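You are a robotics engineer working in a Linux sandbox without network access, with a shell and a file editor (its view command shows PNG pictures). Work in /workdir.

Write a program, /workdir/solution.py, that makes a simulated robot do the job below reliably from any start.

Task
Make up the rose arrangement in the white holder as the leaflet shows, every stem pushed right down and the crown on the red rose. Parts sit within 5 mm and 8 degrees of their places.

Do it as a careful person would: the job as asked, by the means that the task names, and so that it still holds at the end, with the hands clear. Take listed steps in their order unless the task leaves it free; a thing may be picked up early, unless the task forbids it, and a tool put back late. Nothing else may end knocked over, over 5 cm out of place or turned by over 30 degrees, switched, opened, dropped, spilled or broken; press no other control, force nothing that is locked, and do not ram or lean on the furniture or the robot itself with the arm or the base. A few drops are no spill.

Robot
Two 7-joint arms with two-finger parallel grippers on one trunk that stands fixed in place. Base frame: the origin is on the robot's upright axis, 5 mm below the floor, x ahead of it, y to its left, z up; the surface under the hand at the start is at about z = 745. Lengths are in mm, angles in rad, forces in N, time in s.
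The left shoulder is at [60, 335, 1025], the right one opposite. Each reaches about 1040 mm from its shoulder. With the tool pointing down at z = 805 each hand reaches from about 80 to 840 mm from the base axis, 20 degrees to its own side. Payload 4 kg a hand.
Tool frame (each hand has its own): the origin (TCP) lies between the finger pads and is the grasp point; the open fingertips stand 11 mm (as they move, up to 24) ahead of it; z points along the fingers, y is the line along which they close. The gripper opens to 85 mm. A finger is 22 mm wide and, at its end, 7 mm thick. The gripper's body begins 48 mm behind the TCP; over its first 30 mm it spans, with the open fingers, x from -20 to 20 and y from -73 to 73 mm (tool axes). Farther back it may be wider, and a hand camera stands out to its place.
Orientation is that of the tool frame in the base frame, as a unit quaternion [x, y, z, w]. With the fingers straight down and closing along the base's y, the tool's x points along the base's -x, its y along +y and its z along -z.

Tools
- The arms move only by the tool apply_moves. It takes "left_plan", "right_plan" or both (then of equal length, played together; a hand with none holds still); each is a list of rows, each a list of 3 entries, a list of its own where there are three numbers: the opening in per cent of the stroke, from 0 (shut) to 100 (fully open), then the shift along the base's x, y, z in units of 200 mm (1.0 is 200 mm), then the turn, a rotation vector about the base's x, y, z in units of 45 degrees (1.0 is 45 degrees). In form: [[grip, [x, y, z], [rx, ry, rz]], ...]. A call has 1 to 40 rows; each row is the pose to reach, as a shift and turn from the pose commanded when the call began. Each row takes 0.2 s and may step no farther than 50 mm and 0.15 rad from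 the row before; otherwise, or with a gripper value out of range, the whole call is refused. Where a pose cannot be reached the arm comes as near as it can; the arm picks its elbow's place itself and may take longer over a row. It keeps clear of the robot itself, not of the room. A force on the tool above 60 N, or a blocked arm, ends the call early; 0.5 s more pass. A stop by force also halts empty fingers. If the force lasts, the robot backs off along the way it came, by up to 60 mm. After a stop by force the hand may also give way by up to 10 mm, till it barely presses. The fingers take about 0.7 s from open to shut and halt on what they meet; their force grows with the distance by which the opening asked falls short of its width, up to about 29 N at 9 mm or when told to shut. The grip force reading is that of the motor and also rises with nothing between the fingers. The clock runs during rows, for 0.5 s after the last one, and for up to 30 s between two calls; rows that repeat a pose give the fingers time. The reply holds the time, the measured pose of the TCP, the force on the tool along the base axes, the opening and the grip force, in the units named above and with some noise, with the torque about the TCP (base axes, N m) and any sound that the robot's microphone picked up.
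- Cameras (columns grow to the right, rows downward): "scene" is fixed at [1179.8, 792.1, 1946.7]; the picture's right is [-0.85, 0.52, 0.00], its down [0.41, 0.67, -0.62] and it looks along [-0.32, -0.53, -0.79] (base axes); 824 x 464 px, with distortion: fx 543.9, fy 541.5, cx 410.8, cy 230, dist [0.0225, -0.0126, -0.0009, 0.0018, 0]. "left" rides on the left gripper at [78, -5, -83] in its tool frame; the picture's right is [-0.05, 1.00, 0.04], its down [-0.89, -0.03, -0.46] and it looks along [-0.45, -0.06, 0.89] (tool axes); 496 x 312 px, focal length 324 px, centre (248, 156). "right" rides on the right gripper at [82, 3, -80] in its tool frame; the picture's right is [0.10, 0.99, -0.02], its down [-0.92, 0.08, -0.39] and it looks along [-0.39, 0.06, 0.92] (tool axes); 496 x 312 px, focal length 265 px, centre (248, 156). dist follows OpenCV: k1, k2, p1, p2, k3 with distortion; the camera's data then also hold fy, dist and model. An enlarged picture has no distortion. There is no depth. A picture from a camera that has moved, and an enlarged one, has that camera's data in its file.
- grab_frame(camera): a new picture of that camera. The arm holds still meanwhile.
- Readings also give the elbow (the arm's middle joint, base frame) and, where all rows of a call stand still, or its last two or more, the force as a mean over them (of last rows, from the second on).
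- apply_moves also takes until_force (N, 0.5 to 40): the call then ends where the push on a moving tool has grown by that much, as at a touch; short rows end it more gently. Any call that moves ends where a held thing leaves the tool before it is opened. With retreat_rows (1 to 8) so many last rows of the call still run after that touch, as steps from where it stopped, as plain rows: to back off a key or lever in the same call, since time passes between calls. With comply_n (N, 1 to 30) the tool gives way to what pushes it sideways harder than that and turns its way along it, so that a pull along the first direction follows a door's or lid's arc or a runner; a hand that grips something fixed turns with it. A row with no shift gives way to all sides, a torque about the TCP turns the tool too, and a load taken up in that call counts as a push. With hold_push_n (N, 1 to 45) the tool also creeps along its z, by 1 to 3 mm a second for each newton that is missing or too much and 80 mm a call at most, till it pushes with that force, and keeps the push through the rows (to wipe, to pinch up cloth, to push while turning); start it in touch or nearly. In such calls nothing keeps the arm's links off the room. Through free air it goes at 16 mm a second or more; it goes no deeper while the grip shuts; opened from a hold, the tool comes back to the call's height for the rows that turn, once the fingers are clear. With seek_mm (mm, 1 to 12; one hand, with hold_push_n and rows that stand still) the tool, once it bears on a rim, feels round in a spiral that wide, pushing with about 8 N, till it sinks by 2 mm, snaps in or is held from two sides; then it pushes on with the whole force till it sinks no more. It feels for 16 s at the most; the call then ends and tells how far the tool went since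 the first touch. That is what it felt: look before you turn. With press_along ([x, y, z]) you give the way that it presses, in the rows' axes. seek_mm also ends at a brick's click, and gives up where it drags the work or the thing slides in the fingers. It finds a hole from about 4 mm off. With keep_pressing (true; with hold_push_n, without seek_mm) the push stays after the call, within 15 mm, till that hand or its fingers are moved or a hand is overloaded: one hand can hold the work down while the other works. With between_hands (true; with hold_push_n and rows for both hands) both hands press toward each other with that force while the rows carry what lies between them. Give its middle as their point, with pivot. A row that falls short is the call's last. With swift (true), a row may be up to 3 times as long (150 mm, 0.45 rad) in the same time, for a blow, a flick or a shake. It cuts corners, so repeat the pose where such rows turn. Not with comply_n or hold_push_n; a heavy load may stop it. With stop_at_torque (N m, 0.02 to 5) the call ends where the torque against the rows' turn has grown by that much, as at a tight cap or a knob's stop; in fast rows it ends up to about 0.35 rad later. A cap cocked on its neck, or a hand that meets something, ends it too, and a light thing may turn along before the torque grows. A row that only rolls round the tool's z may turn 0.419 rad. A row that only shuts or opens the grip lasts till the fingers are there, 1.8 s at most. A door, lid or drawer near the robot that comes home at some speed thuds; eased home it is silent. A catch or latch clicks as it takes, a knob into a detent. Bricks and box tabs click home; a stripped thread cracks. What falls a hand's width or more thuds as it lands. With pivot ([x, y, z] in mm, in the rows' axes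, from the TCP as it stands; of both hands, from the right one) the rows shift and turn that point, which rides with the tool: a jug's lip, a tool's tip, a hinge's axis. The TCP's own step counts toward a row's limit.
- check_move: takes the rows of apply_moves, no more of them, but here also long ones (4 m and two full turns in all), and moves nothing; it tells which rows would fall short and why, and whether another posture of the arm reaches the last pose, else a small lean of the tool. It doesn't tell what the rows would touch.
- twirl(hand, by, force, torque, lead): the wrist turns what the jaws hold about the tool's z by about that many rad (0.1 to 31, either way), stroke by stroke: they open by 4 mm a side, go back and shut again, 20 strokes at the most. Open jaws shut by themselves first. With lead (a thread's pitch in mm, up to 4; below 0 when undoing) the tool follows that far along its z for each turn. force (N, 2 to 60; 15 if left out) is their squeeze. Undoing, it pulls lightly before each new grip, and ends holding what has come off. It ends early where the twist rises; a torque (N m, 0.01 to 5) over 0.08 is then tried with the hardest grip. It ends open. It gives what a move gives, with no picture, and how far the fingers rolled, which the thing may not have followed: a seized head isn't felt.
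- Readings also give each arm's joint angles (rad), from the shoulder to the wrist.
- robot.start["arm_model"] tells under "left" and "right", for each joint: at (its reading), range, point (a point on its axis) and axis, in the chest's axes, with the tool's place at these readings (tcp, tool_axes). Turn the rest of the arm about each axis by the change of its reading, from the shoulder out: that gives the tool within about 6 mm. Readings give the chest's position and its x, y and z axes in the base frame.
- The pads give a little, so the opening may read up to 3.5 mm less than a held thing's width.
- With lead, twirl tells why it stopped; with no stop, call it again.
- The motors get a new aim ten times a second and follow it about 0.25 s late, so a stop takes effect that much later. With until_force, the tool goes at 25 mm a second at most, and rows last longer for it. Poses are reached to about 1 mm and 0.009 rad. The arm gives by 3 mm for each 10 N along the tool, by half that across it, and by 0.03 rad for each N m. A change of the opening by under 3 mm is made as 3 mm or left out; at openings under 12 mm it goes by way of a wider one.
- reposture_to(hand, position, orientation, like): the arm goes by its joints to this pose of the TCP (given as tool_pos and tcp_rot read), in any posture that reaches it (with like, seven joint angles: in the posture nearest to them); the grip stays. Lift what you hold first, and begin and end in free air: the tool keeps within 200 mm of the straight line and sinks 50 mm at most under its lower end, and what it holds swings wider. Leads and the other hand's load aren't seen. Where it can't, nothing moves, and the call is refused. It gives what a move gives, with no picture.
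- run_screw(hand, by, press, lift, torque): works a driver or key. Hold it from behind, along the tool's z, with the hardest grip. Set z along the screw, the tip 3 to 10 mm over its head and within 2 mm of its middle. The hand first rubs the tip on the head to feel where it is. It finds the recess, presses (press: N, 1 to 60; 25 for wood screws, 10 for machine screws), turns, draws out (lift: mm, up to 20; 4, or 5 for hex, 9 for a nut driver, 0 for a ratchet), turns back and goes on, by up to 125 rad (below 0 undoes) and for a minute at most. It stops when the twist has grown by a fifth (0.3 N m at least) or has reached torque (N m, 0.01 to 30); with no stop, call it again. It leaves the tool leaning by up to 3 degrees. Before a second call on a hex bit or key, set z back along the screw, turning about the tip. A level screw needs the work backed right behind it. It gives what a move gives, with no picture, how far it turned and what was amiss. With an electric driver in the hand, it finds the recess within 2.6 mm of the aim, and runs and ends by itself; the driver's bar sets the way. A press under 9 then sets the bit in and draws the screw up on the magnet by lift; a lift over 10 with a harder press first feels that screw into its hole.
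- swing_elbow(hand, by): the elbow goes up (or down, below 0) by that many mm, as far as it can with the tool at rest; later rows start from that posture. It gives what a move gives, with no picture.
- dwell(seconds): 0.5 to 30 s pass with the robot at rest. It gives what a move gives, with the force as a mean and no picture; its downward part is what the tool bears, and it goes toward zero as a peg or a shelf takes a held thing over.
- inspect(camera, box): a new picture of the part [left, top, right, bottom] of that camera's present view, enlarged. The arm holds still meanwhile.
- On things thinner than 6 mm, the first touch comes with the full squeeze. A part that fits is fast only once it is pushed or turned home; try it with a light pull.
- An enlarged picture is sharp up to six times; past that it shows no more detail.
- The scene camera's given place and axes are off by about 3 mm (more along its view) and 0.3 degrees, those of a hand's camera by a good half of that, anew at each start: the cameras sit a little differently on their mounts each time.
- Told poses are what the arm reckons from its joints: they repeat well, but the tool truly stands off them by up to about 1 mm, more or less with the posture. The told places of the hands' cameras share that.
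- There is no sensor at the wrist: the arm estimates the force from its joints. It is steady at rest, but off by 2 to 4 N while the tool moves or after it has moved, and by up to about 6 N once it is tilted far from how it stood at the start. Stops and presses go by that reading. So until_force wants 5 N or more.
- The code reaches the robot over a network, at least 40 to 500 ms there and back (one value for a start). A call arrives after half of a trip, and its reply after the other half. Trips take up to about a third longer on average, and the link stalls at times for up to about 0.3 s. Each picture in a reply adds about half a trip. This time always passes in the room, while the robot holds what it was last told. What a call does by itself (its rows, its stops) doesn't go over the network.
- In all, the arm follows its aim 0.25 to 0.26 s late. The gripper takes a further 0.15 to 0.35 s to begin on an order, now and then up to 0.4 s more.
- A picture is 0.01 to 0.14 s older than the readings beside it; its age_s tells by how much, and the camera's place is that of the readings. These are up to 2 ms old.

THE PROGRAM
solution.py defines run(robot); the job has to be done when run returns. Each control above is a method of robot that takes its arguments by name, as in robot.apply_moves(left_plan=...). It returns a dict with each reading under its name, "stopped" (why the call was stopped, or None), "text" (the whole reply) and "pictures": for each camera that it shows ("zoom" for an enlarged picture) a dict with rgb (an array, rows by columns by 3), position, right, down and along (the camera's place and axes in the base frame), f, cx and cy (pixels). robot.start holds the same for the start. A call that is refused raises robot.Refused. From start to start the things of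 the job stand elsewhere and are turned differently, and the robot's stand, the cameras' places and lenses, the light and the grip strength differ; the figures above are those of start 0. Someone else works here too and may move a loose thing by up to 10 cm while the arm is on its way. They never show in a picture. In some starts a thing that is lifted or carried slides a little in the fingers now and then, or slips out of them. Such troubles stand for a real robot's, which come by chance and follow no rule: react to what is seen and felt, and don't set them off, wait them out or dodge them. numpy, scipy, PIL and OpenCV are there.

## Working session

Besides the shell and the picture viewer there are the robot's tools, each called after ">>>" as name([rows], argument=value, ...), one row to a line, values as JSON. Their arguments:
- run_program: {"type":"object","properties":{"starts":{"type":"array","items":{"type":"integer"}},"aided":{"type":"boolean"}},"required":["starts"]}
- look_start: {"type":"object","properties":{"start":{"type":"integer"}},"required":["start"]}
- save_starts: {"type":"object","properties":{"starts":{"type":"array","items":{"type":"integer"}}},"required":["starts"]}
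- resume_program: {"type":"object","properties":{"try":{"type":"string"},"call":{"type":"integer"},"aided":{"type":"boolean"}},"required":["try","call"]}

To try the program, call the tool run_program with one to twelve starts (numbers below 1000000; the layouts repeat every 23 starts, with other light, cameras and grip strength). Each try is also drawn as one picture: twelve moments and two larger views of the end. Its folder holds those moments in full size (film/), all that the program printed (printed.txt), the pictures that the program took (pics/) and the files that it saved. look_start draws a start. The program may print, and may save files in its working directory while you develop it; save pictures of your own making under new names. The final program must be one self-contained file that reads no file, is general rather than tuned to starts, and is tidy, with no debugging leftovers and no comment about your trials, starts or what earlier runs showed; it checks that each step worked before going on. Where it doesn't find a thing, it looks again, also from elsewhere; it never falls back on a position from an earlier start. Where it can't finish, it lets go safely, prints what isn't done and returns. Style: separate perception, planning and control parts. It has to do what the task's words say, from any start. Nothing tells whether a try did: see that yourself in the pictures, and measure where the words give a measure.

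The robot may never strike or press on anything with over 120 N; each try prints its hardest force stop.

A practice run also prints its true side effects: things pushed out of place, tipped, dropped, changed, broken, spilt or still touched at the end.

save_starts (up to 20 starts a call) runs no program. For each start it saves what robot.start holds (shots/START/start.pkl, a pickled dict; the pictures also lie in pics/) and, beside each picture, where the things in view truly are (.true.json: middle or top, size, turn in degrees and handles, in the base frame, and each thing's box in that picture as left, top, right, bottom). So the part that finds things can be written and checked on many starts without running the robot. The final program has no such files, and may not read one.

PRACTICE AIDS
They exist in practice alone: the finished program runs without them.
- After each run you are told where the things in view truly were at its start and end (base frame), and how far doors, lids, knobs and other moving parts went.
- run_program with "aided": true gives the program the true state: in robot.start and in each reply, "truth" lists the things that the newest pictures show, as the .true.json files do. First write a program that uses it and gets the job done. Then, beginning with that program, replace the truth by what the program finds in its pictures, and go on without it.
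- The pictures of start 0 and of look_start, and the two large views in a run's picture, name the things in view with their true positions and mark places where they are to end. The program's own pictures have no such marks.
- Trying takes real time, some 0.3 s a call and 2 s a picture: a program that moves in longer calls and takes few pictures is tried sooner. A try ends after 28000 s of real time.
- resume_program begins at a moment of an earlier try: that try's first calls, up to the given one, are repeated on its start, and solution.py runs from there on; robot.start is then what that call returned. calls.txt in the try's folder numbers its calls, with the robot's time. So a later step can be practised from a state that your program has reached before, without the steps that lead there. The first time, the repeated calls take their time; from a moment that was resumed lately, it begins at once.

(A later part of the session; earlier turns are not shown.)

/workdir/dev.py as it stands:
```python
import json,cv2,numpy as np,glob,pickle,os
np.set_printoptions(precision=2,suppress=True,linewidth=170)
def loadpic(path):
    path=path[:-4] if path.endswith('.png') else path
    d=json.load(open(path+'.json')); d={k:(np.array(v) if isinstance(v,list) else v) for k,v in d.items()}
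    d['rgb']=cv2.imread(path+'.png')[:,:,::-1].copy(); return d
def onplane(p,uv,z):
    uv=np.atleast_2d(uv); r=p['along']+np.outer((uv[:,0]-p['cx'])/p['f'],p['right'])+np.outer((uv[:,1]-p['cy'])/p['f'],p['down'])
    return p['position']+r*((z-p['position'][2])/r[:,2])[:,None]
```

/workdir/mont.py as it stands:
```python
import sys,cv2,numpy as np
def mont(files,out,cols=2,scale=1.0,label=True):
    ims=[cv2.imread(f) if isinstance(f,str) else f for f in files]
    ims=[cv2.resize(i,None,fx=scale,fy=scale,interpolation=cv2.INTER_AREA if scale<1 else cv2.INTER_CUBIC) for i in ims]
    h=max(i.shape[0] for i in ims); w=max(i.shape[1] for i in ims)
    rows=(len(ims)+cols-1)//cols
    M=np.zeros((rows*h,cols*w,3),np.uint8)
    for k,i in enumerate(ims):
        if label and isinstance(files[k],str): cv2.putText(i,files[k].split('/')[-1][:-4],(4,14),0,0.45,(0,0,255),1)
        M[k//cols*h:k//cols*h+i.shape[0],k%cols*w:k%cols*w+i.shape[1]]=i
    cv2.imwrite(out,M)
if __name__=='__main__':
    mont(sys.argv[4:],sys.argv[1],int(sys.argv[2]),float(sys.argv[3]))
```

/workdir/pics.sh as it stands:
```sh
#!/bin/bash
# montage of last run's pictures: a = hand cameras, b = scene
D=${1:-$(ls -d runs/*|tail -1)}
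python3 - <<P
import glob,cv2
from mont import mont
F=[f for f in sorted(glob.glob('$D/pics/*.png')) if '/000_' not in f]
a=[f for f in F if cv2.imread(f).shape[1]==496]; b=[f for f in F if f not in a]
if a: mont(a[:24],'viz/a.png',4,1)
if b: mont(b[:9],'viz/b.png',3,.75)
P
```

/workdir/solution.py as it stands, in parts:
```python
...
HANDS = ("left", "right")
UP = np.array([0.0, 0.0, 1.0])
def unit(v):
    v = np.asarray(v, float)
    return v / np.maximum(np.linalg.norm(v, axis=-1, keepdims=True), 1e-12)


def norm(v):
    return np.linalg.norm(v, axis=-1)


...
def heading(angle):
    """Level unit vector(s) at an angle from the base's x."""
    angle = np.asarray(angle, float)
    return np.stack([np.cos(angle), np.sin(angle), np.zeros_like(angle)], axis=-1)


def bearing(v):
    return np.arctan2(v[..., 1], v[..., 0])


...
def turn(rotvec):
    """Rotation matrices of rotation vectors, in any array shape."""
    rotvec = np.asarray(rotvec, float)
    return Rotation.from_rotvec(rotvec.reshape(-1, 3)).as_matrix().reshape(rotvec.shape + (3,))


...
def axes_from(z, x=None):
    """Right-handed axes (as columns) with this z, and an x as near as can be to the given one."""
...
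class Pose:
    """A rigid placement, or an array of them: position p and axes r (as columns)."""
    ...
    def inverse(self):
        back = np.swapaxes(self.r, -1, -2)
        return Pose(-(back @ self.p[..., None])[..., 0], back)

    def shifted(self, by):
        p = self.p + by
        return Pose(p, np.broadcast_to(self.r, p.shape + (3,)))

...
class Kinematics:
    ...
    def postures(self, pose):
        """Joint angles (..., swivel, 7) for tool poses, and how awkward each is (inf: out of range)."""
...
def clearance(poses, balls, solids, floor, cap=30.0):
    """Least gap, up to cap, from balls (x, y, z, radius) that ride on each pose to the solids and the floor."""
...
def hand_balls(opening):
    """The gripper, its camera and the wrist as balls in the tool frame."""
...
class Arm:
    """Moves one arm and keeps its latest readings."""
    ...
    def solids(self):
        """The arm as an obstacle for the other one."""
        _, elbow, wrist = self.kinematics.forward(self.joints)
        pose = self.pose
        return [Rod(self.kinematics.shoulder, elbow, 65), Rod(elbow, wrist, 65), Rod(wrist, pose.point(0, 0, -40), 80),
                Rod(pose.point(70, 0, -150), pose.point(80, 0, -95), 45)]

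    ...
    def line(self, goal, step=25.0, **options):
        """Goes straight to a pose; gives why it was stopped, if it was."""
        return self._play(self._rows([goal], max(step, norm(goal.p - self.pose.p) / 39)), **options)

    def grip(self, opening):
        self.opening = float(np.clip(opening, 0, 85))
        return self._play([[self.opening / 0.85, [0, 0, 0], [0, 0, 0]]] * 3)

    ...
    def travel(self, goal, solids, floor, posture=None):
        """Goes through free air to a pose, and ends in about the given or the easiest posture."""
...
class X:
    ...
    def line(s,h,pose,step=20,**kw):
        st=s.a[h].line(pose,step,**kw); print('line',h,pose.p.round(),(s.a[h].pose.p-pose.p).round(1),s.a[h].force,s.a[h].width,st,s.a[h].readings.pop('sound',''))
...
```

>>> run_program(starts=[5], aided=true)

```text
start 5: the program ran to its end; ended at 142 s after 77 calls; force stops 0; side effects: none; picture: runs/009_start5/film.png
truly, at the start (base frame, mm): flower holder middle [526.0, 107.0, 794.0], turned -93.0 degrees; pleated frill middle [446.0, 352.0, 778.0], turned 8.0 degrees; cream stem rose middle [343.0, 54.0, 767.0], turned -98.0 degrees; cream stem rose middle [423.0, -167.0, 767.0], turned -14.0 degrees; cream stem rose middle [559.0, -73.0, 795.0], turned -133.0 degrees; cream stem rose middle [549.0, -143.0, 795.0], turned -135.0 degrees; cream stem rose middle [615.0, -115.0, 795.0], turned -165.0 degrees; cream stem rose middle [609.0, -185.0, 795.0], turned 21.0 degrees; red stem rose middle [541.0, -212.0, 807.0], turned -57.0 degrees; butterfly pick middle [675.0, -96.0, 817.0], turned -96.0 degrees; butterfly pick middle [662.0, -156.0, 817.0], turned -96.0 degrees; butterfly pick middle [661.0, -228.0, 817.0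], turned -96.0 degrees; little crown middle [364.0, 193.0, 756.0], turned 33.0 degrees; stem block middle [573.0, -147.0, 764.0], turned -96.0 degrees
truly, at the end (base frame, mm): flower holder middle [526.0, 107.0, 794.0], turned -93.0 degrees; pleated frill middle [446.0, 352.0, 778.0], turned 8.0 degrees; cream stem rose middle [343.0, 54.0, 767.0], turned -98.0 degrees; cream stem rose middle [423.0, -167.0, 767.0], turned -14.0 degrees; cream stem rose middle [559.0, -73.0, 795.0], turned -133.0 degrees; cream stem rose middle [549.0, -143.0, 795.0], turned -135.0 degrees; cream stem rose middle [615.0, -116.0, 795.0], turned -165.0 degrees; cream stem rose middle [608.0, -185.0, 795.0], turned 21.0 degrees; red stem rose middle [541.0, -212.0, 807.0], turned -57.0 degrees; butterfly pick middle [675.0, -96.0, 817.0], turned -96.0 degrees; butterfly pick middle [662.0, -156.0, 817.0], turned -96.0 degrees; butterfly pick middle [661.0, -228.0, 817.0], turned -96.0 degrees; little crown middle [364.0, 194.0, 756.0], turned 41.0 degrees; stem block middle [573.0, -147.0, 764.0], turned -96.0 degrees
 -58.0 tilt 5 [749.0, 864.0]
   T little crown [541.0, -203.0, 869.0] yaw 39.0 tilt 4 [857.0, 880.0]
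jaw 50 49.9 0.0 [ 0.6 -0.1  0.5] None
line right [ 541. -208.  923.] [ 0.  -0.3  0.5] [-0.2  0.3 -1.5] 49.9 None 
   T red stem rose [541.0, -212.0, 807.0] yaw -58.0 tilt 5 [749.0, 864.0]
   T little crown [537.0, -206.0, 859.0] yaw 40.0 tilt 5 [847.0, 871.0]
   T red stem rose [541.0, -212.0, 807.0] yaw -58.0 tilt 5 [749.0, 864.0]
   T little crown [537.0, -206.0, 859.0] yaw 40.0 tilt 5 [847.0, 871.0]
line right [ 537. -206.  876.] [-0.1  0.1 -0.2] [0.  0.2 0.7] 49.9 None 
jaw 0 35.5 51.8 [0.  0.3 0.7] None
line right [ 537. -206.  919.] [ 0.4 -0.7 -0.8] [-0.5  0.1 -1.2] 35.5 None 
line right [ 537. -206.  989.] [-0.7  0.6  0.6] [ 0.1  0.  -0.2] 35.5 None 
travel left [ 350.  550. 1150.] [-0.4  0.2  0.4] [-0.394  0.117  0.305  1.401 -0.035  1.632 -1.752] 5.7s
travel right [ 364.  193. 1022.] [0.3 0.4 0.1] [ 0.892  0.796 -0.422  0.792  0.298  1.595  0.377] 5.4s
line right [364. 193. 772.] [0.1 0.  1.9] [ 0.7 -1.9  5.7] 35.5 None 
jaw 60 60.0 0.0 [ 1.3 -0.4  0.9] None
line right [ 364.  193. 1022.] [ 0.  -0.5 -1.9] [-0.6  0.3 -0.1] 60.0 None 
travel right [341.  23. 987.] [ 0.3 -0.1  0.3] [ 0.024  0.326 -0.761  1.895 -0.236  0.724  1.093] 1.9s
   T cream stem rose [343.0, 54.0, 767.0] yaw -98.0 tilt 90 [746.0, 789.0]
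   T cream stem rose [423.0, -167.0, 767.0] yaw -14.0 tilt 90 [736.0, 797.0]
   T cream stem rose [559.0, -73.0, 795.0] yaw -133.0 tilt 5 [749.0, 840.0]
   T cream stem rose [549.0, -143.0, 795.0] yaw -135.0 tilt 2 [750.0, 839.0]
   T cream stem rose [615.0, -116.0, 795.0] yaw -165.0 tilt 0 [751.0, 838.0]
   T cream stem rose [608.0, -185.0, 795.0] yaw 21.0 tilt 0 [751.0, 838.0]
travel right [ 421. -198.  987.] [-0.5 -0.7 -0.4] [-0.616  0.36  -0.764  1.862 -0.274  1.019  1.693] 1.9s
   T cream stem rose [343.0, 54.0, 767.0] yaw -98.0 tilt 90 [746.0, 789.0]
   T cream stem rose [423.0, -167.0, 767.0] yaw -14.0 tilt 90 [736.0, 797.0]
   T cream stem rose [559.0, -73.0, 795.0] yaw -133.0 tilt 5 [749.0, 840.0]
   T cream stem rose [549.0, -143.0, 795.0] yaw -135.0 tilt 2 [750.0, 839.0]
   T cream stem rose [615.0, -116.0, 795.0] yaw -165.0 tilt 0 [751.0, 838.0]
   T cream stem rose [608.0, -185.0, 795.0] yaw 21.0 tilt 0 [751.0, 838.0]
travel right [ 487.  201. 1121.] [-0.3  1.1  0.2] [ 0.819  0.548 -0.497  1.192  0.894  1.054  0.812] 2.7s
[]
travel right [ 566.  -40. 1130.] [ 0.4  0.  -0.2] [ 0.846  0.23   0.244  1.539  0.274  0.778 -2.642] 6.1s
[]
```

```bash
cd /workdir; D=$(ls -d runs/*|tail -1); cut -c1-120 $D/printed.txt | grep -v '^travel' | grep -v '^line.*None $' | head -32; ./pics.sh
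```

```text
jaw 55 55.2 0.1 [ 0.4 -0.4  0.9] None
jaw 0 35.5 51.1 [ 0.6  0.  -0.3] None
   T little crown [365.0, 193.0, 756.0] yaw 33.0 tilt 0 [746.0, 766.0]
   T little crown [541.0, -210.0, 976.0] yaw 32.0 tilt 0 [965.0, 986.0]
line right [ 540. -210.  863.] [ 1.  -0.4 14.1] [ 0.4 -0.9 -0.6] 35.5 stopped in row 17 (right hand): the force on the t
   T red stem rose [542.0, -211.0, 807.0] yaw -57.0 tilt 4 [749.0, 864.0]
   T little crown [542.0, -210.0, 861.0] yaw 33.0 tilt 0 [850.0, 871.0]
jaw 50 49.9 0.1 [ 0.1 -0.8 -1.3] None
   T red stem rose [541.0, -211.0, 807.0] yaw -57.0 tilt 5 [749.0, 864.0]
   T little crown [540.0, -209.0, 859.0] yaw 33.0 tilt 5 [847.0, 871.0]
   T red stem rose [541.0, -211.0, 807.0] yaw -57.0 tilt 5 [749.0, 864.0]
   T little crown [540.0, -209.0, 859.0] yaw 33.0 tilt 5 [847.0, 871.0]
jaw 0 36.0 51.9 [-0.6  0.1  1.2] None
line right [ 543. -209.  863.] [ 0.3  1.1 22.9] [-0.7 -0.8  0.5] 36.0 stopped in row 12 (right hand): the force on the t
   T red stem rose [542.0, -211.0, 807.0] yaw -58.0 tilt 5 [749.0, 864.0]
   T little crown [544.0, -208.0, 870.0] yaw 33.0 tilt 4 [858.0, 882.0]
jaw 50 50.4 0.0 [-0.1 -0.6  0.2] None
   T red stem rose [542.0, -211.0, 807.0] yaw -58.0 tilt 5 [749.0, 864.0]
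   T little crown [541.0, -208.0, 859.0] yaw 33.0 tilt 5 [848.0, 871.0]
   T red stem rose [542.0, -211.0, 807.0] yaw -58.0 tilt 5 [749.0, 864.0]
   T little crown [541.0, -208.0, 859.0] yaw 33.0 tilt 5 [848.0, 871.0]
jaw 0 36.0 51.1 [-0.3  0.5  0.2] None
line right [ 541. -203.  863.] [-0.4  0.5 22.3] [ 0.5 -0.1  1. ] 35.2 stopped in row 11 (right hand): the force on the t
   T red stem rose [542.0, -211.0, 807.0] yaw -58.0 tilt 5 [749.0, 864.0]
   T little crown [541.0, -203.0, 869.0] yaw 39.0 tilt 4 [857.0, 880.0]
jaw 50 49.9 0.0 [ 0.6 -0.1  0.5] None
   T red stem rose [541.0, -212.0, 807.0] yaw -58.0 tilt 5 [749.0, 864.0]
   T little crown [537.0, -206.0, 859.0] yaw 40.0 tilt 5 [847.0, 871.0]
   T red stem rose [541.0, -212.0, 807.0] yaw -58.0 tilt 5 [749.0, 864.0]
   T little crown [537.0, -206.0, 859.0] yaw 40.0 tilt 5 [847.0, 871.0]
jaw 0 35.5 51.8 [0.  0.3 0.7] None
jaw 60 60.0 0.0 [ 1.3 -0.4  0.9] None
```

View /workdir/viz/a.png

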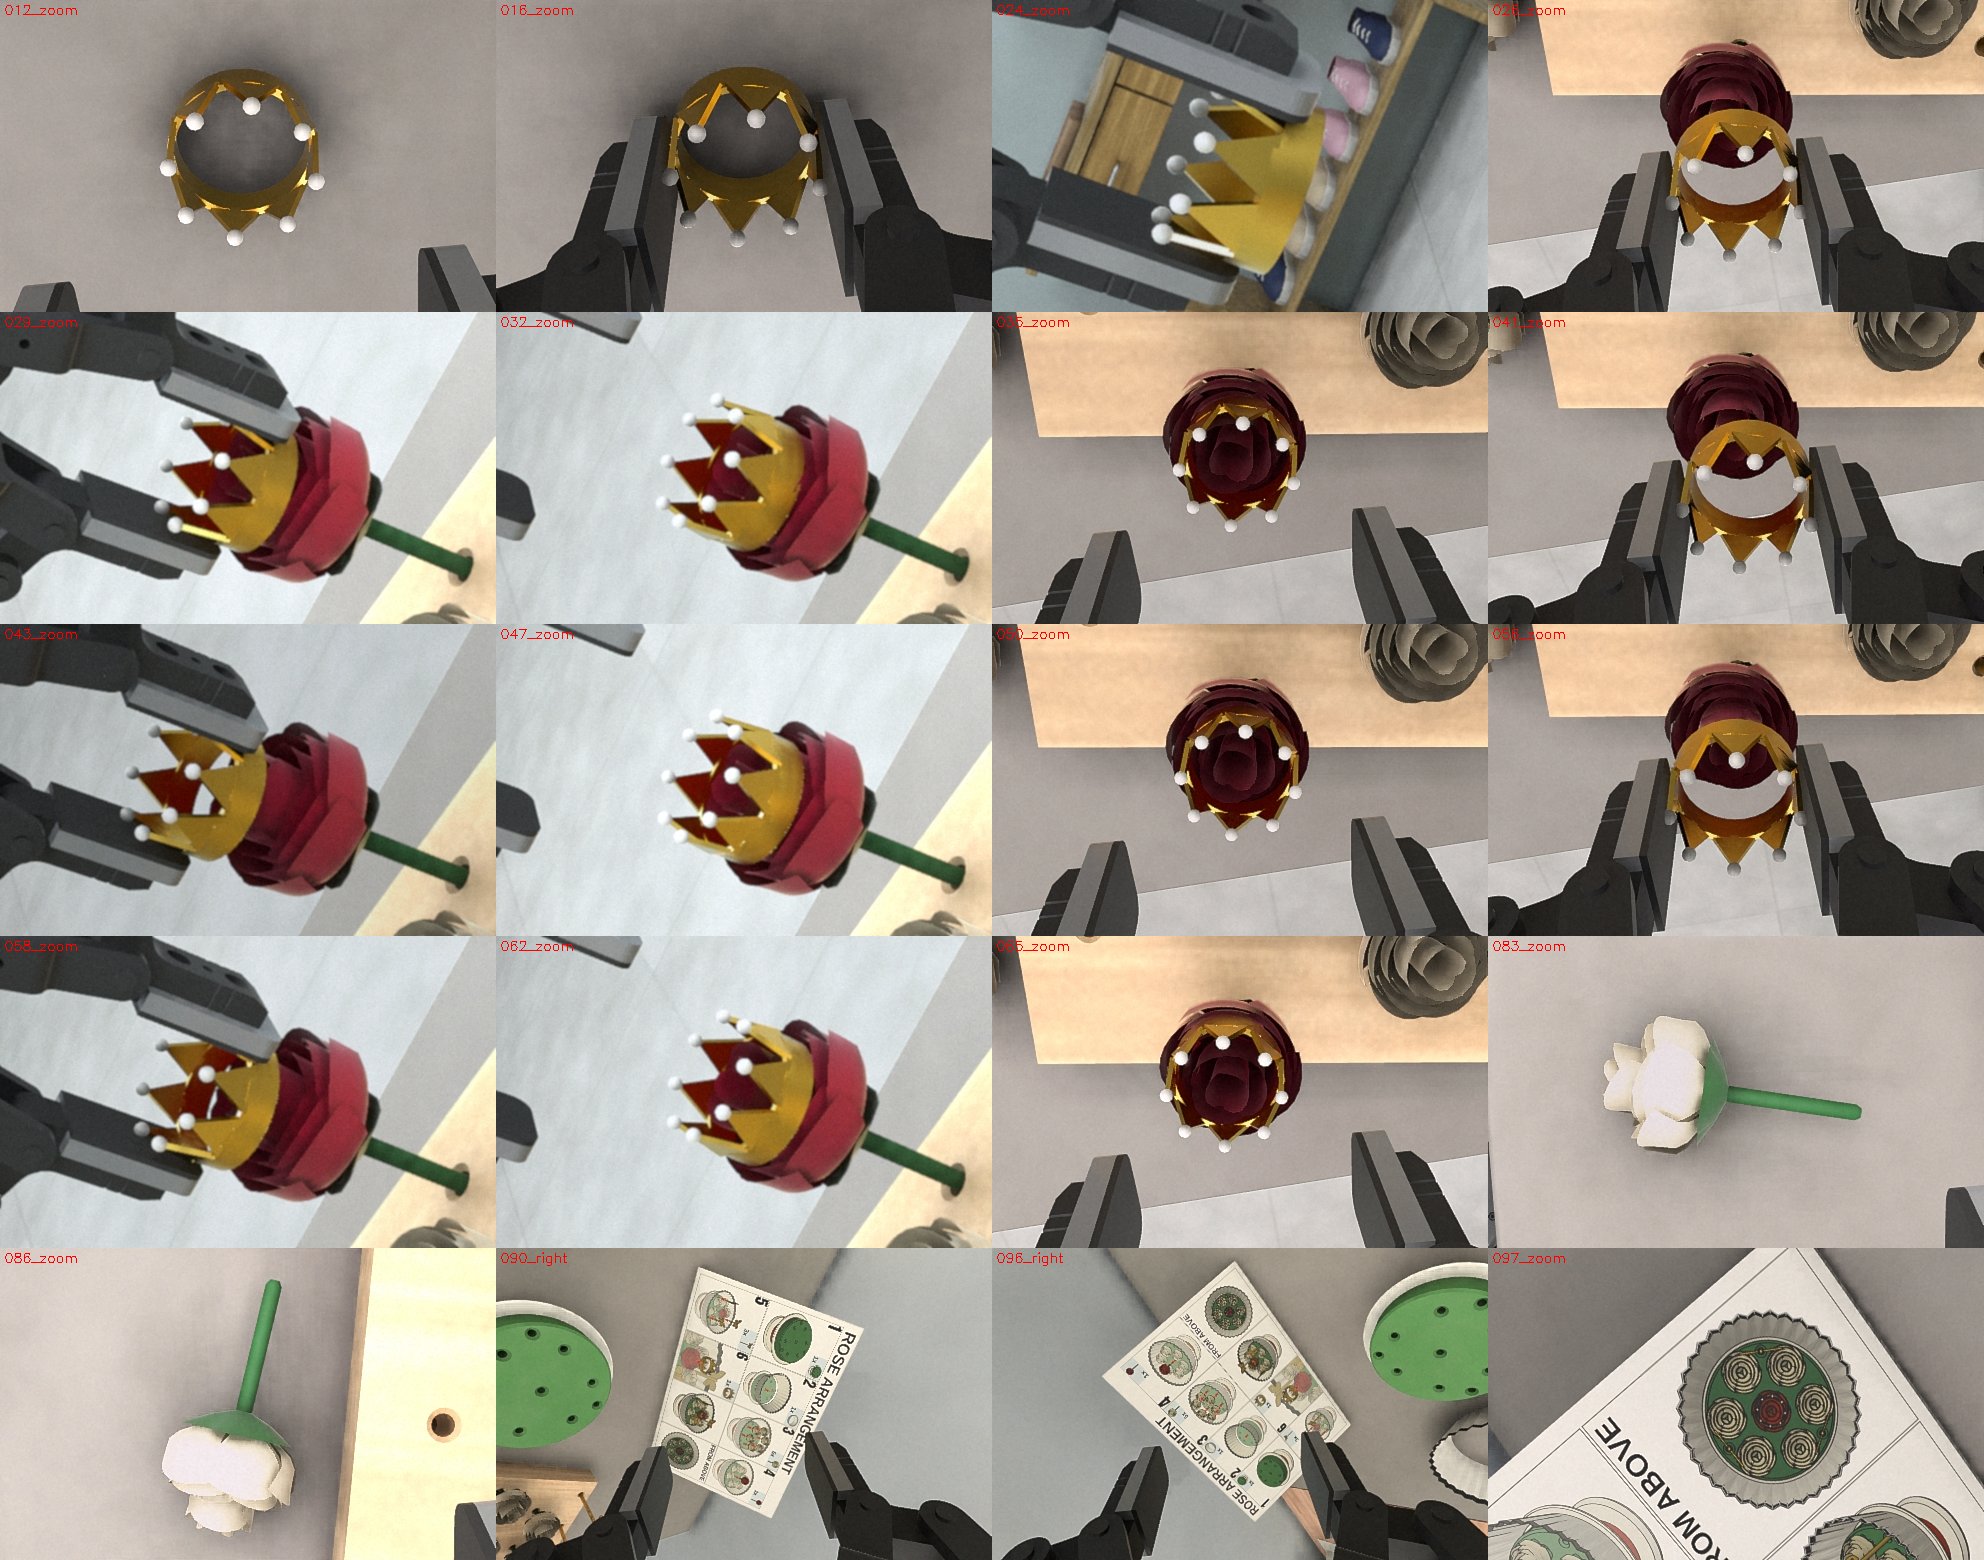

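```bash
cd /workdir
cat > src/10_view.py <<'E'


class View:
    """A picture without distortion, and where its camera stood."""

    def __init__(self, picture, camera, corrections):
        self.rgb, self.f = np.ascontiguousarray(picture["rgb"], np.uint8), picture["f"]
        self.centre = np.array([picture["cx"], picture["cy"]]) - 0.5
        if "dist" in picture:
            lens = np.array([[self.f, 0, self.centre[0]], [0, picture["fy"], self.centre[1]], [0, 0, 1]])
            plain = np.array([[self.f, 0, self.centre[0]], [0, self.f, self.centre[1]], [0, 0, 1]])
            self.rgb = cv2.undistort(self.rgb, lens, np.asarray(picture["dist"], float), None, plain)
        axes = np.column_stack([picture["right"], picture["down"], picture["along"]])
        self.told = Pose(picture["position"], Rotation.from_matrix(axes).as_matrix())
        self.size = np.array(self.rgb.shape[1::-1])
        self.camera, self.corrections = camera, corrections

    @property
    def pose(self):
        return self.told @ self.corrections[self.camera]

    def project(self, points, pose=None):
        """Pixels of points, and how many pixels a millimetre makes there."""
        local = (pose or self.pose).local(points)
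        scale = self.f / np.maximum(local[..., 2], 1e-3)
        return local[..., :2] * scale[..., None] + self.centre, scale

    def rays(self, pixels):
        flat = (np.asarray(pixels, float) - self.centre) / self.f
        return unit(np.concatenate([flat, np.ones(flat.shape[:-1] + (1,))], axis=-1)) @ self.pose.r.T

    def at_height(self, pixels, z):
        rays, eye = self.rays(pixels), self.pose.p
        return eye + rays * ((z - eye[2]) / np.minimum(rays[..., 2], -1e-3))[..., None]

    def contains(self, pixels, margin=0):
        return np.all((pixels >= margin) & (pixels <= self.size - 1 - margin), axis=-1)
E
cat > src/46_viewpoints.py <<'E'


def sight_is_free(eyes, target, solids, spare=12.0):
    """Whether nothing stands between each eye and the target, leaving out the last bit before it."""
    lengths = norm(eyes - target)[:, None]
    steps = spare + (lengths - spare) * np.linspace(0, 1, 40) ** 2
    points = target + steps[..., None] * unit(eyes - target)[:, None]
    free = np.ones(len(eyes), bool)
    for solid in solids:
        free &= solid.distance(points).min(axis=1) > 2
    return free


def eyes_around(target, distances, elevations):
    """Camera places on shells round a target."""
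    azimuth, elevation, distance = np.meshgrid(np.radians(np.arange(0, 360, 15)), np.radians(elevations), distances)
    ways = heading(azimuth) * np.cos(elevation)[..., None] + np.sin(elevation)[..., None] * UP
    return np.unique((target + distance[..., None] * ways).reshape(-1, 3).round(1), axis=0)


def viewpoints(kinematics, joints, mount, target, eyes, eye_cost, solids, floor):
    """Tool poses and postures that aim a hand's camera at the target from one of the eyes, best first."""
    usable = np.argsort(eye_cost)[:min(250, np.isfinite(eye_cost).sum())]
    if not len(usable):
        return []
    eyes, eye_cost = eyes[usable], eye_cost[usable]
    rolls = turn(np.outer(np.radians(np.arange(0, 360, 20)), UP)) @ turn([-0.1, 0, 0])
    axes = axes_from(target - eyes)[:, None] @ rolls
    tools = Pose(np.repeat(eyes, len(rolls), axis=0), axes.reshape(-1, 3, 3)) @ mount.inverse()
    options, cost = kinematics.postures(tools)
    cost = cost + 0.15 * norm(options - joints) + 0.04 * options[..., 6] ** 2 + np.repeat(eye_cost, len(rolls))[:, None]
    order = np.argsort(cost.min(axis=1))[:min(600, np.isfinite(cost.min(axis=1)).sum())]
    order = order[clearance(tools[order], hand_balls(85), solids, floor) > 22]
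    return [(tools[i], options[i, cost[i].argmin()], cost[i].min()) for i in order[[k for k in (0, 5, 20, 80, 200) if k < len(order)]]]
E
cat > src/62_cameras.py <<'E'


class Cameras:
    """Takes pictures, and keeps how each camera truly sits against what the robot tells."""

    def __init__(self, robot, arms):
        self.robot, self.arms = robot, arms
        self.corrections = {name: Pose(np.zeros(3), np.eye(3)) for name in HANDS + ("scene",)}
        given = robot.start["pictures"]
        self.first = {name: View(given[name], name, self.corrections) if name in given else self.whole(name)
                      for name in self.corrections}
        self.mounts = {hand: arms[hand].pose.inverse() @ self.first[hand].told for hand in HANDS}

    def _view(self, picture, camera):
        return View(picture, camera, self.corrections)

    def whole(self, camera):
        return self._view(self.robot.grab_frame(camera=camera)["pictures"][camera], camera)

    def close_up(self, camera, points, margin):
        """An enlarged picture that takes in the points and a margin (mm) round them."""
        lens = self.first[camera]
        pose = self.arms[camera].pose @ self.mounts[camera] if camera in HANDS else lens.told
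        pixels, scale = lens.project(np.atleast_2d(points), pose @ self.corrections[camera])
        low = np.clip((pixels - margin * scale[:, None]).min(axis=0), 0, lens.size - 30)
        high = np.clip((pixels + margin * scale[:, None]).max(axis=0), low + 30, lens.size)
        if np.max((high - low) / lens.size) > 0.9:
            return self.whole(camera)
        box = [int(value) for value in (*low, *high)]
        return self._view(self.robot.inspect(camera=camera, box=box)["pictures"]["zoom"], camera)
E
cat > exp/rec.py <<'E'

import pickle, time
LOG=[]
def _record(self,picture,camera,_old=Cameras._view):
    rd=self.arms['left'].readings
    LOG.append(dict(pic={k:v for k,v in picture.items() if k!='rgb'},png=cv2.imencode('.png',np.ascontiguousarray(picture['rgb']))[1],camera=camera,tag=TAG[0],
       rd={k:v for k,v in rd.items() if k.startswith(('left_','right_','time'))}))
    return _old(self,picture,camera)
TAG=['']
Cameras._view=_record
def dump(robot): pickle.dump(dict(start=dict(robot.start),log=LOG),open('log.pkl','wb'))
E
cat > exp/e5.py <<'E'
def run(robot):
    rd=dict(robot.start); A={h:Arm(robot,h,rd) for h in HANDS}; C=Cameras(robot,A)
    T=robot.start['truth']; g=lambda n:[t for t in T if n in t['name']]
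    ho=g('holder')[0]; H=np.array([*ho['centre'][:2],ho['foot_top_z'][1]],float); z0=ho['foot_top_z'][0]
    B=np.mean([t['centre'] for t in g('stem rose')],axis=0); B[2]=z0
    oth=lambda h:A['left' if h=='right' else 'right']
    def look(h,target,want,floor=1005):
        a=A[h]; d=norm(want-target); eyes=eyes_around(target,[d*.9,d,d*1.15],[45,55,65,75,85]); t=time.time()
        for pose,q,c in viewpoints(a.kinematics,a.joints,C.mounts[h],target,eyes,norm(eyes-want)/100,oth(h).solids(),floor):
            try: a.travel(pose,oth(h).solids(),floor,q); print('look',h,round(c,1),(a.joints-q).round(1),'%.1f'%(time.time()-t)); return
            except Trouble as e: print('trouble',e)
        print('no view')
    def park(h):
        a=A[h]; k=a.kinematics; b=bearing(H-k.shoulder)+k.side*1.15; b=k.side*max(k.side*b,.7)
        t=time.time(); a.travel(Pose(k.shoulder+400*heading(b)+90*UP,axes_from(-UP,heading(b))),oth(h).solids(),950); print('park',h,a.joints,'%.1f'%(time.time()-t))
    try:
        first='left' if norm(B-A['left'].kinematics.shoulder)>norm(B-A['right'].kinematics.shoulder) else 'right'
        park(oth(first).hand)
        for h in (first,oth(first).hand):
            b=bearing(A[h].kinematics.shoulder-H); TAG[0]='holder'
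            for da in (-1,1):
                look(h,H,H+130*heading(b+da)+370*UP); C.whole(h); C.close_up(h,H,90)
            look(h,H,H+20*heading(b)+190*UP,880); C.close_up(h,H,75)
            if h==first: park(h)
        b=bearing(A[h].kinematics.shoulder-B); TAG[0]='block'; A[h].line(A[h].pose.shifted(100*UP))
        for da in (0,2.1,-2.1):
            look(h,B+60*heading(b+da),B+170*heading(b+da)+430*UP); C.whole(h)
        park(h); TAG[0]='scene'
        C.whole('scene'); C.close_up('scene',H,100); C.close_up('scene',B,300); C.close_up('scene',H,480)
    finally: dump(robot)
E
cat src/*.py exp/rec.py exp/e5.py > solution.py
cat > t.py <<'E'
from dev import *
a=loadpic('runs/009_start5/pics/090_right'); b=loadpic('runs/009_start5/pics/096_right')
def ray(p,u,v): r=p['along']+(u-p['cx'])/p['f']*p['right']+(v-p['cy'])/p['f']*p['down']; return r/np.linalg.norm(r)
def tri(u,v):
    r1=ray(a,u[0]-496,u[1]-1248); r2=ray(b,v[0]-992,v[1]-1248); t=np.linalg.lstsq(np.c_[r1,-r2],b['position']-a['position'],rcond=None)[0]; return a['position']+t[0]*r1
P=np.array([tri((864,1329),(1255,1521)),tri((771,1518),(1103,1376)),tri((699,1268),(1350,1424)),onplane(b,[1235-992,1262-1248],747)[0],onplane(a,[699-496,20],747)[0]])
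y=np.radians(-74);R=np.array([[np.cos(y),-np.sin(y),0],[np.sin(y),np.cos(y),0],[0,0,1]]); print((P-[836,173,746])@R)
E
python3 t.py
```

```text
[[-194.55   47.66  244.76]
 [ 192.79   46.39  244.95]
 [-193.42  -90.94    3.86]
 [ 192.61  -82.93    1.  ]
 [-193.43  -88.78    1.  ]]
```

>>> run_program(starts=[17], aided=true)

```text
start 17: the program ran to its end; ended at 74 s after 46 calls; force stops 0; side effects: none; picture: runs/010_start17/film.png
truly, at the start (base frame, mm): flower holder middle [724.0, 221.0, 783.0], turned -136.0 degrees; pleated frill middle [862.0, 460.0, 766.0], turned -173.0 degrees; cream stem rose middle [536.0, 36.0, 774.0], turned 24.0 degrees; cream stem rose middle [491.0, -15.0, 774.0], turned 78.0 degrees; cream stem rose middle [619.0, 108.0, 754.0], turned -125.0 degrees; cream stem rose middle [581.0, -60.0, 784.0], turned -170.0 degrees; cream stem rose middle [852.0, 55.0, 748.0], turned 159.0 degrees; cream stem rose middle [606.0, -129.0, 784.0], turned -29.0 degrees; red stem rose middle [491.0, -196.0, 754.0], turned 57.0 degrees; butterfly pick middle [721.0, -91.0, 808.0], turned -131.0 degrees; butterfly pick middle [674.0, -146.0, 808.0], turned -131.0 degrees; butterfly pick middle [628.0, -200.0, 808.0], turned -131.0 degrees; little crown middle [580.0, 244.0, 742.0], turned 15.0 degrees; stem block middle [601.0, -74.0, 751.0], turned -131.0 degrees
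truly, at the end (base frame, mm): flower holder middle [724.0, 221.0, 783.0], turned -136.0 degrees; pleated frill middle [862.0, 460.0, 766.0], turned -173.0 degrees; cream stem rose middle [536.0, 36.0, 774.0], turned 24.0 degrees; cream stem rose middle [491.0, -15.0, 774.0], turned 78.0 degrees; cream stem rose middle [619.0, 108.0, 754.0], turned -125.0 degrees; cream stem rose middle [581.0, -60.0, 784.0], turned -170.0 degrees; cream stem rose middle [852.0, 55.0, 748.0], turned 159.0 degrees; cream stem rose middle [606.0, -129.0, 784.0], turned -29.0 degrees; red stem rose middle [491.0, -196.0, 754.0], turned 57.0 degrees; butterfly pick middle [721.0, -91.0, 808.0], turned -131.0 degrees; butterfly pick middle [674.0, -146.0, 808.0], turned -131.0 degrees; butterfly pick middle [628.0, -200.0, 808.0], turned -131.0 degrees; little crown middle [580.0, 244.0, 742.0], turned 15.0 degrees
park right [-0.557  0.208  0.19   1.403 -0.038  1.539  0.035] 5.9
look left 0.7 [-0.2  0.1 -0.4 -0.   0.4 -0.  -0.2] 3.5
look left 0.5 [-0.   0.  -0.1 -0.   0.1  0.  -0. ] 2.0
look left 0.5 [-0.1  0.1 -0.2 -0.   0.2  0.  -0.2] 2.2
park left [-1.199  0.215 -0.265  1.403  0.054  1.524 -0.054] 3.5
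look right 0.7 [-0.2  0.1 -0.5 -0.   0.5  0.1 -0.2] 5.6
look right 0.6 [-0.3  0.1 -0.7 -0.   0.7 -0.  -0.4] 2.0
look right 0.5 [-0.1  0.  -0.4  0.   0.4  0.  -0.2] 2.0
look right 0.7 [ 0.1  0.   0.1 -0.  -0.1 -0.   0.1] 2.6
look right 0.4 [-0.1  0.  -0.2 -0.   0.2  0.  -0.1] 2.1
look right 0.2 [-0.1  0.  -0.2 -0.   0.2  0.  -0.1] 2.1
park right [-0.414  0.209  0.377  1.412 -0.077  1.538  0.084] 4.2
```

```bash
cd /workdir; ./pics.sh; df -h . | tail -1
```

```text
/dev/vda        252G  1.5G   80G   2% /
```

View /workdir/viz/a.png

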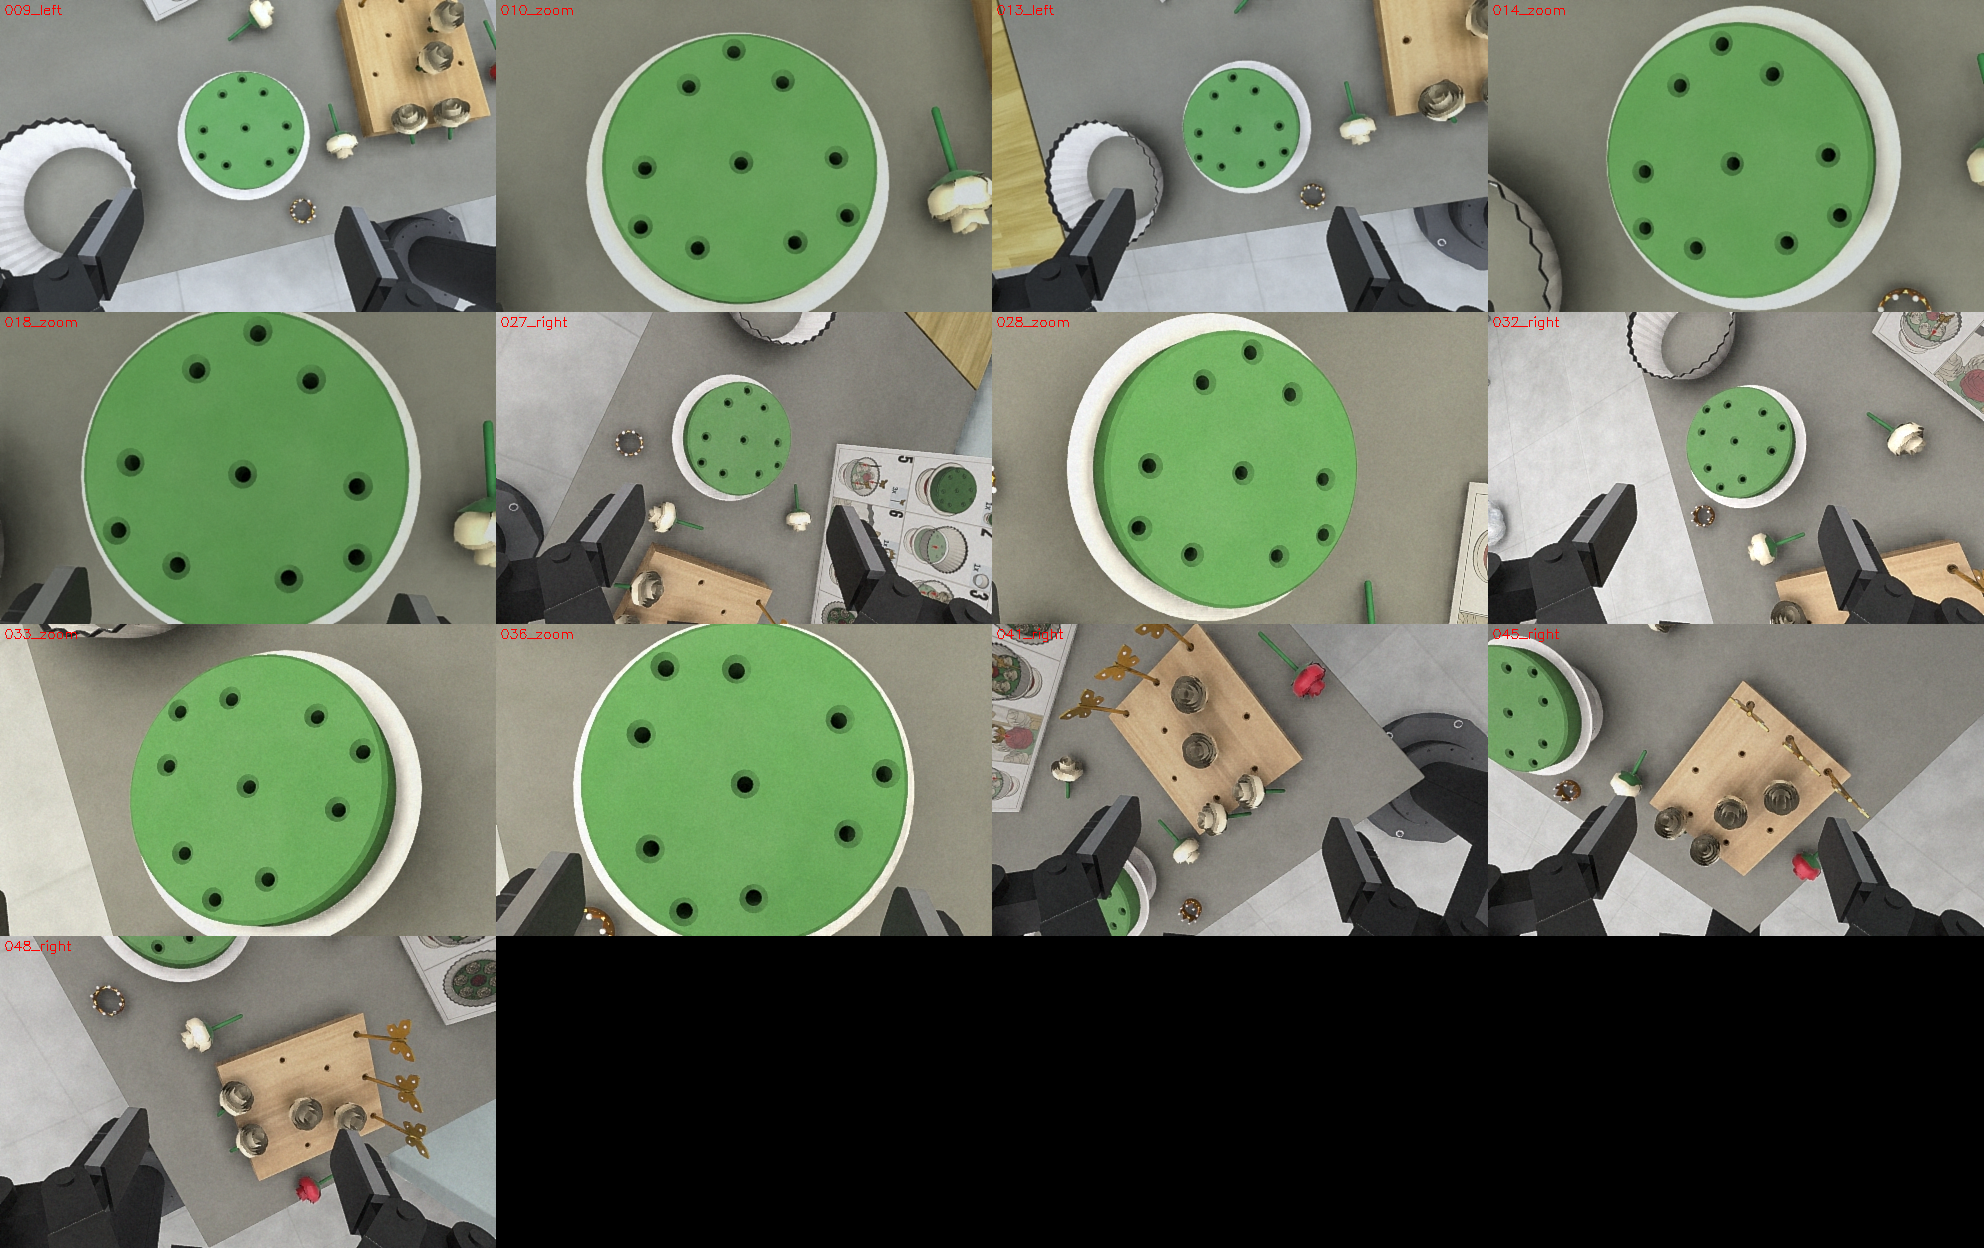

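```bash
cd /workdir; python3 - <<'E'
s=open('src/46_viewpoints.py').read()
s=s.replace("eye_cost, solids, floor):","eye_cost, solids, floor, roll=0.0):").replace("0.04 * options[..., 6] ** 2","(1.0 if roll else 0.04) * (options[..., 6] - roll) ** 2")
open('src/46_viewpoints.py','w').write(s)
s=open('exp/e5.py').read()
s=s.replace("floor=1005):","floor=1005,roll=0):").replace("oth(h).solids(),floor):","oth(h).solids(),floor,roll):")
s=s.replace("370*UP);","370*UP,roll=da*1.2);").replace("190*UP,880); C.close_up(h,H,75)","190*UP,880,1.2); C.close_up(h,H,75); look(h,H,H+20*heading(b)+190*UP,880,-1.2); C.close_up(h,H,75)")
s=s.replace("        park(oth(first).hand)","        for h in HANDS: A[h].grip(14)\n        park(oth(first).hand)")
s=s.replace("print('look',h,round(c,1),(a.joints-q).round(1),'%.1f'%(time.time()-t)); ","").replace("; print('park',h,a.joints,'%.1f'%(time.time()-t))","")
open('exp/e5.py','w').write(s)
E
cat src/*.py exp/rec.py exp/e5.py > solution.py
```

```text
(no output)
```

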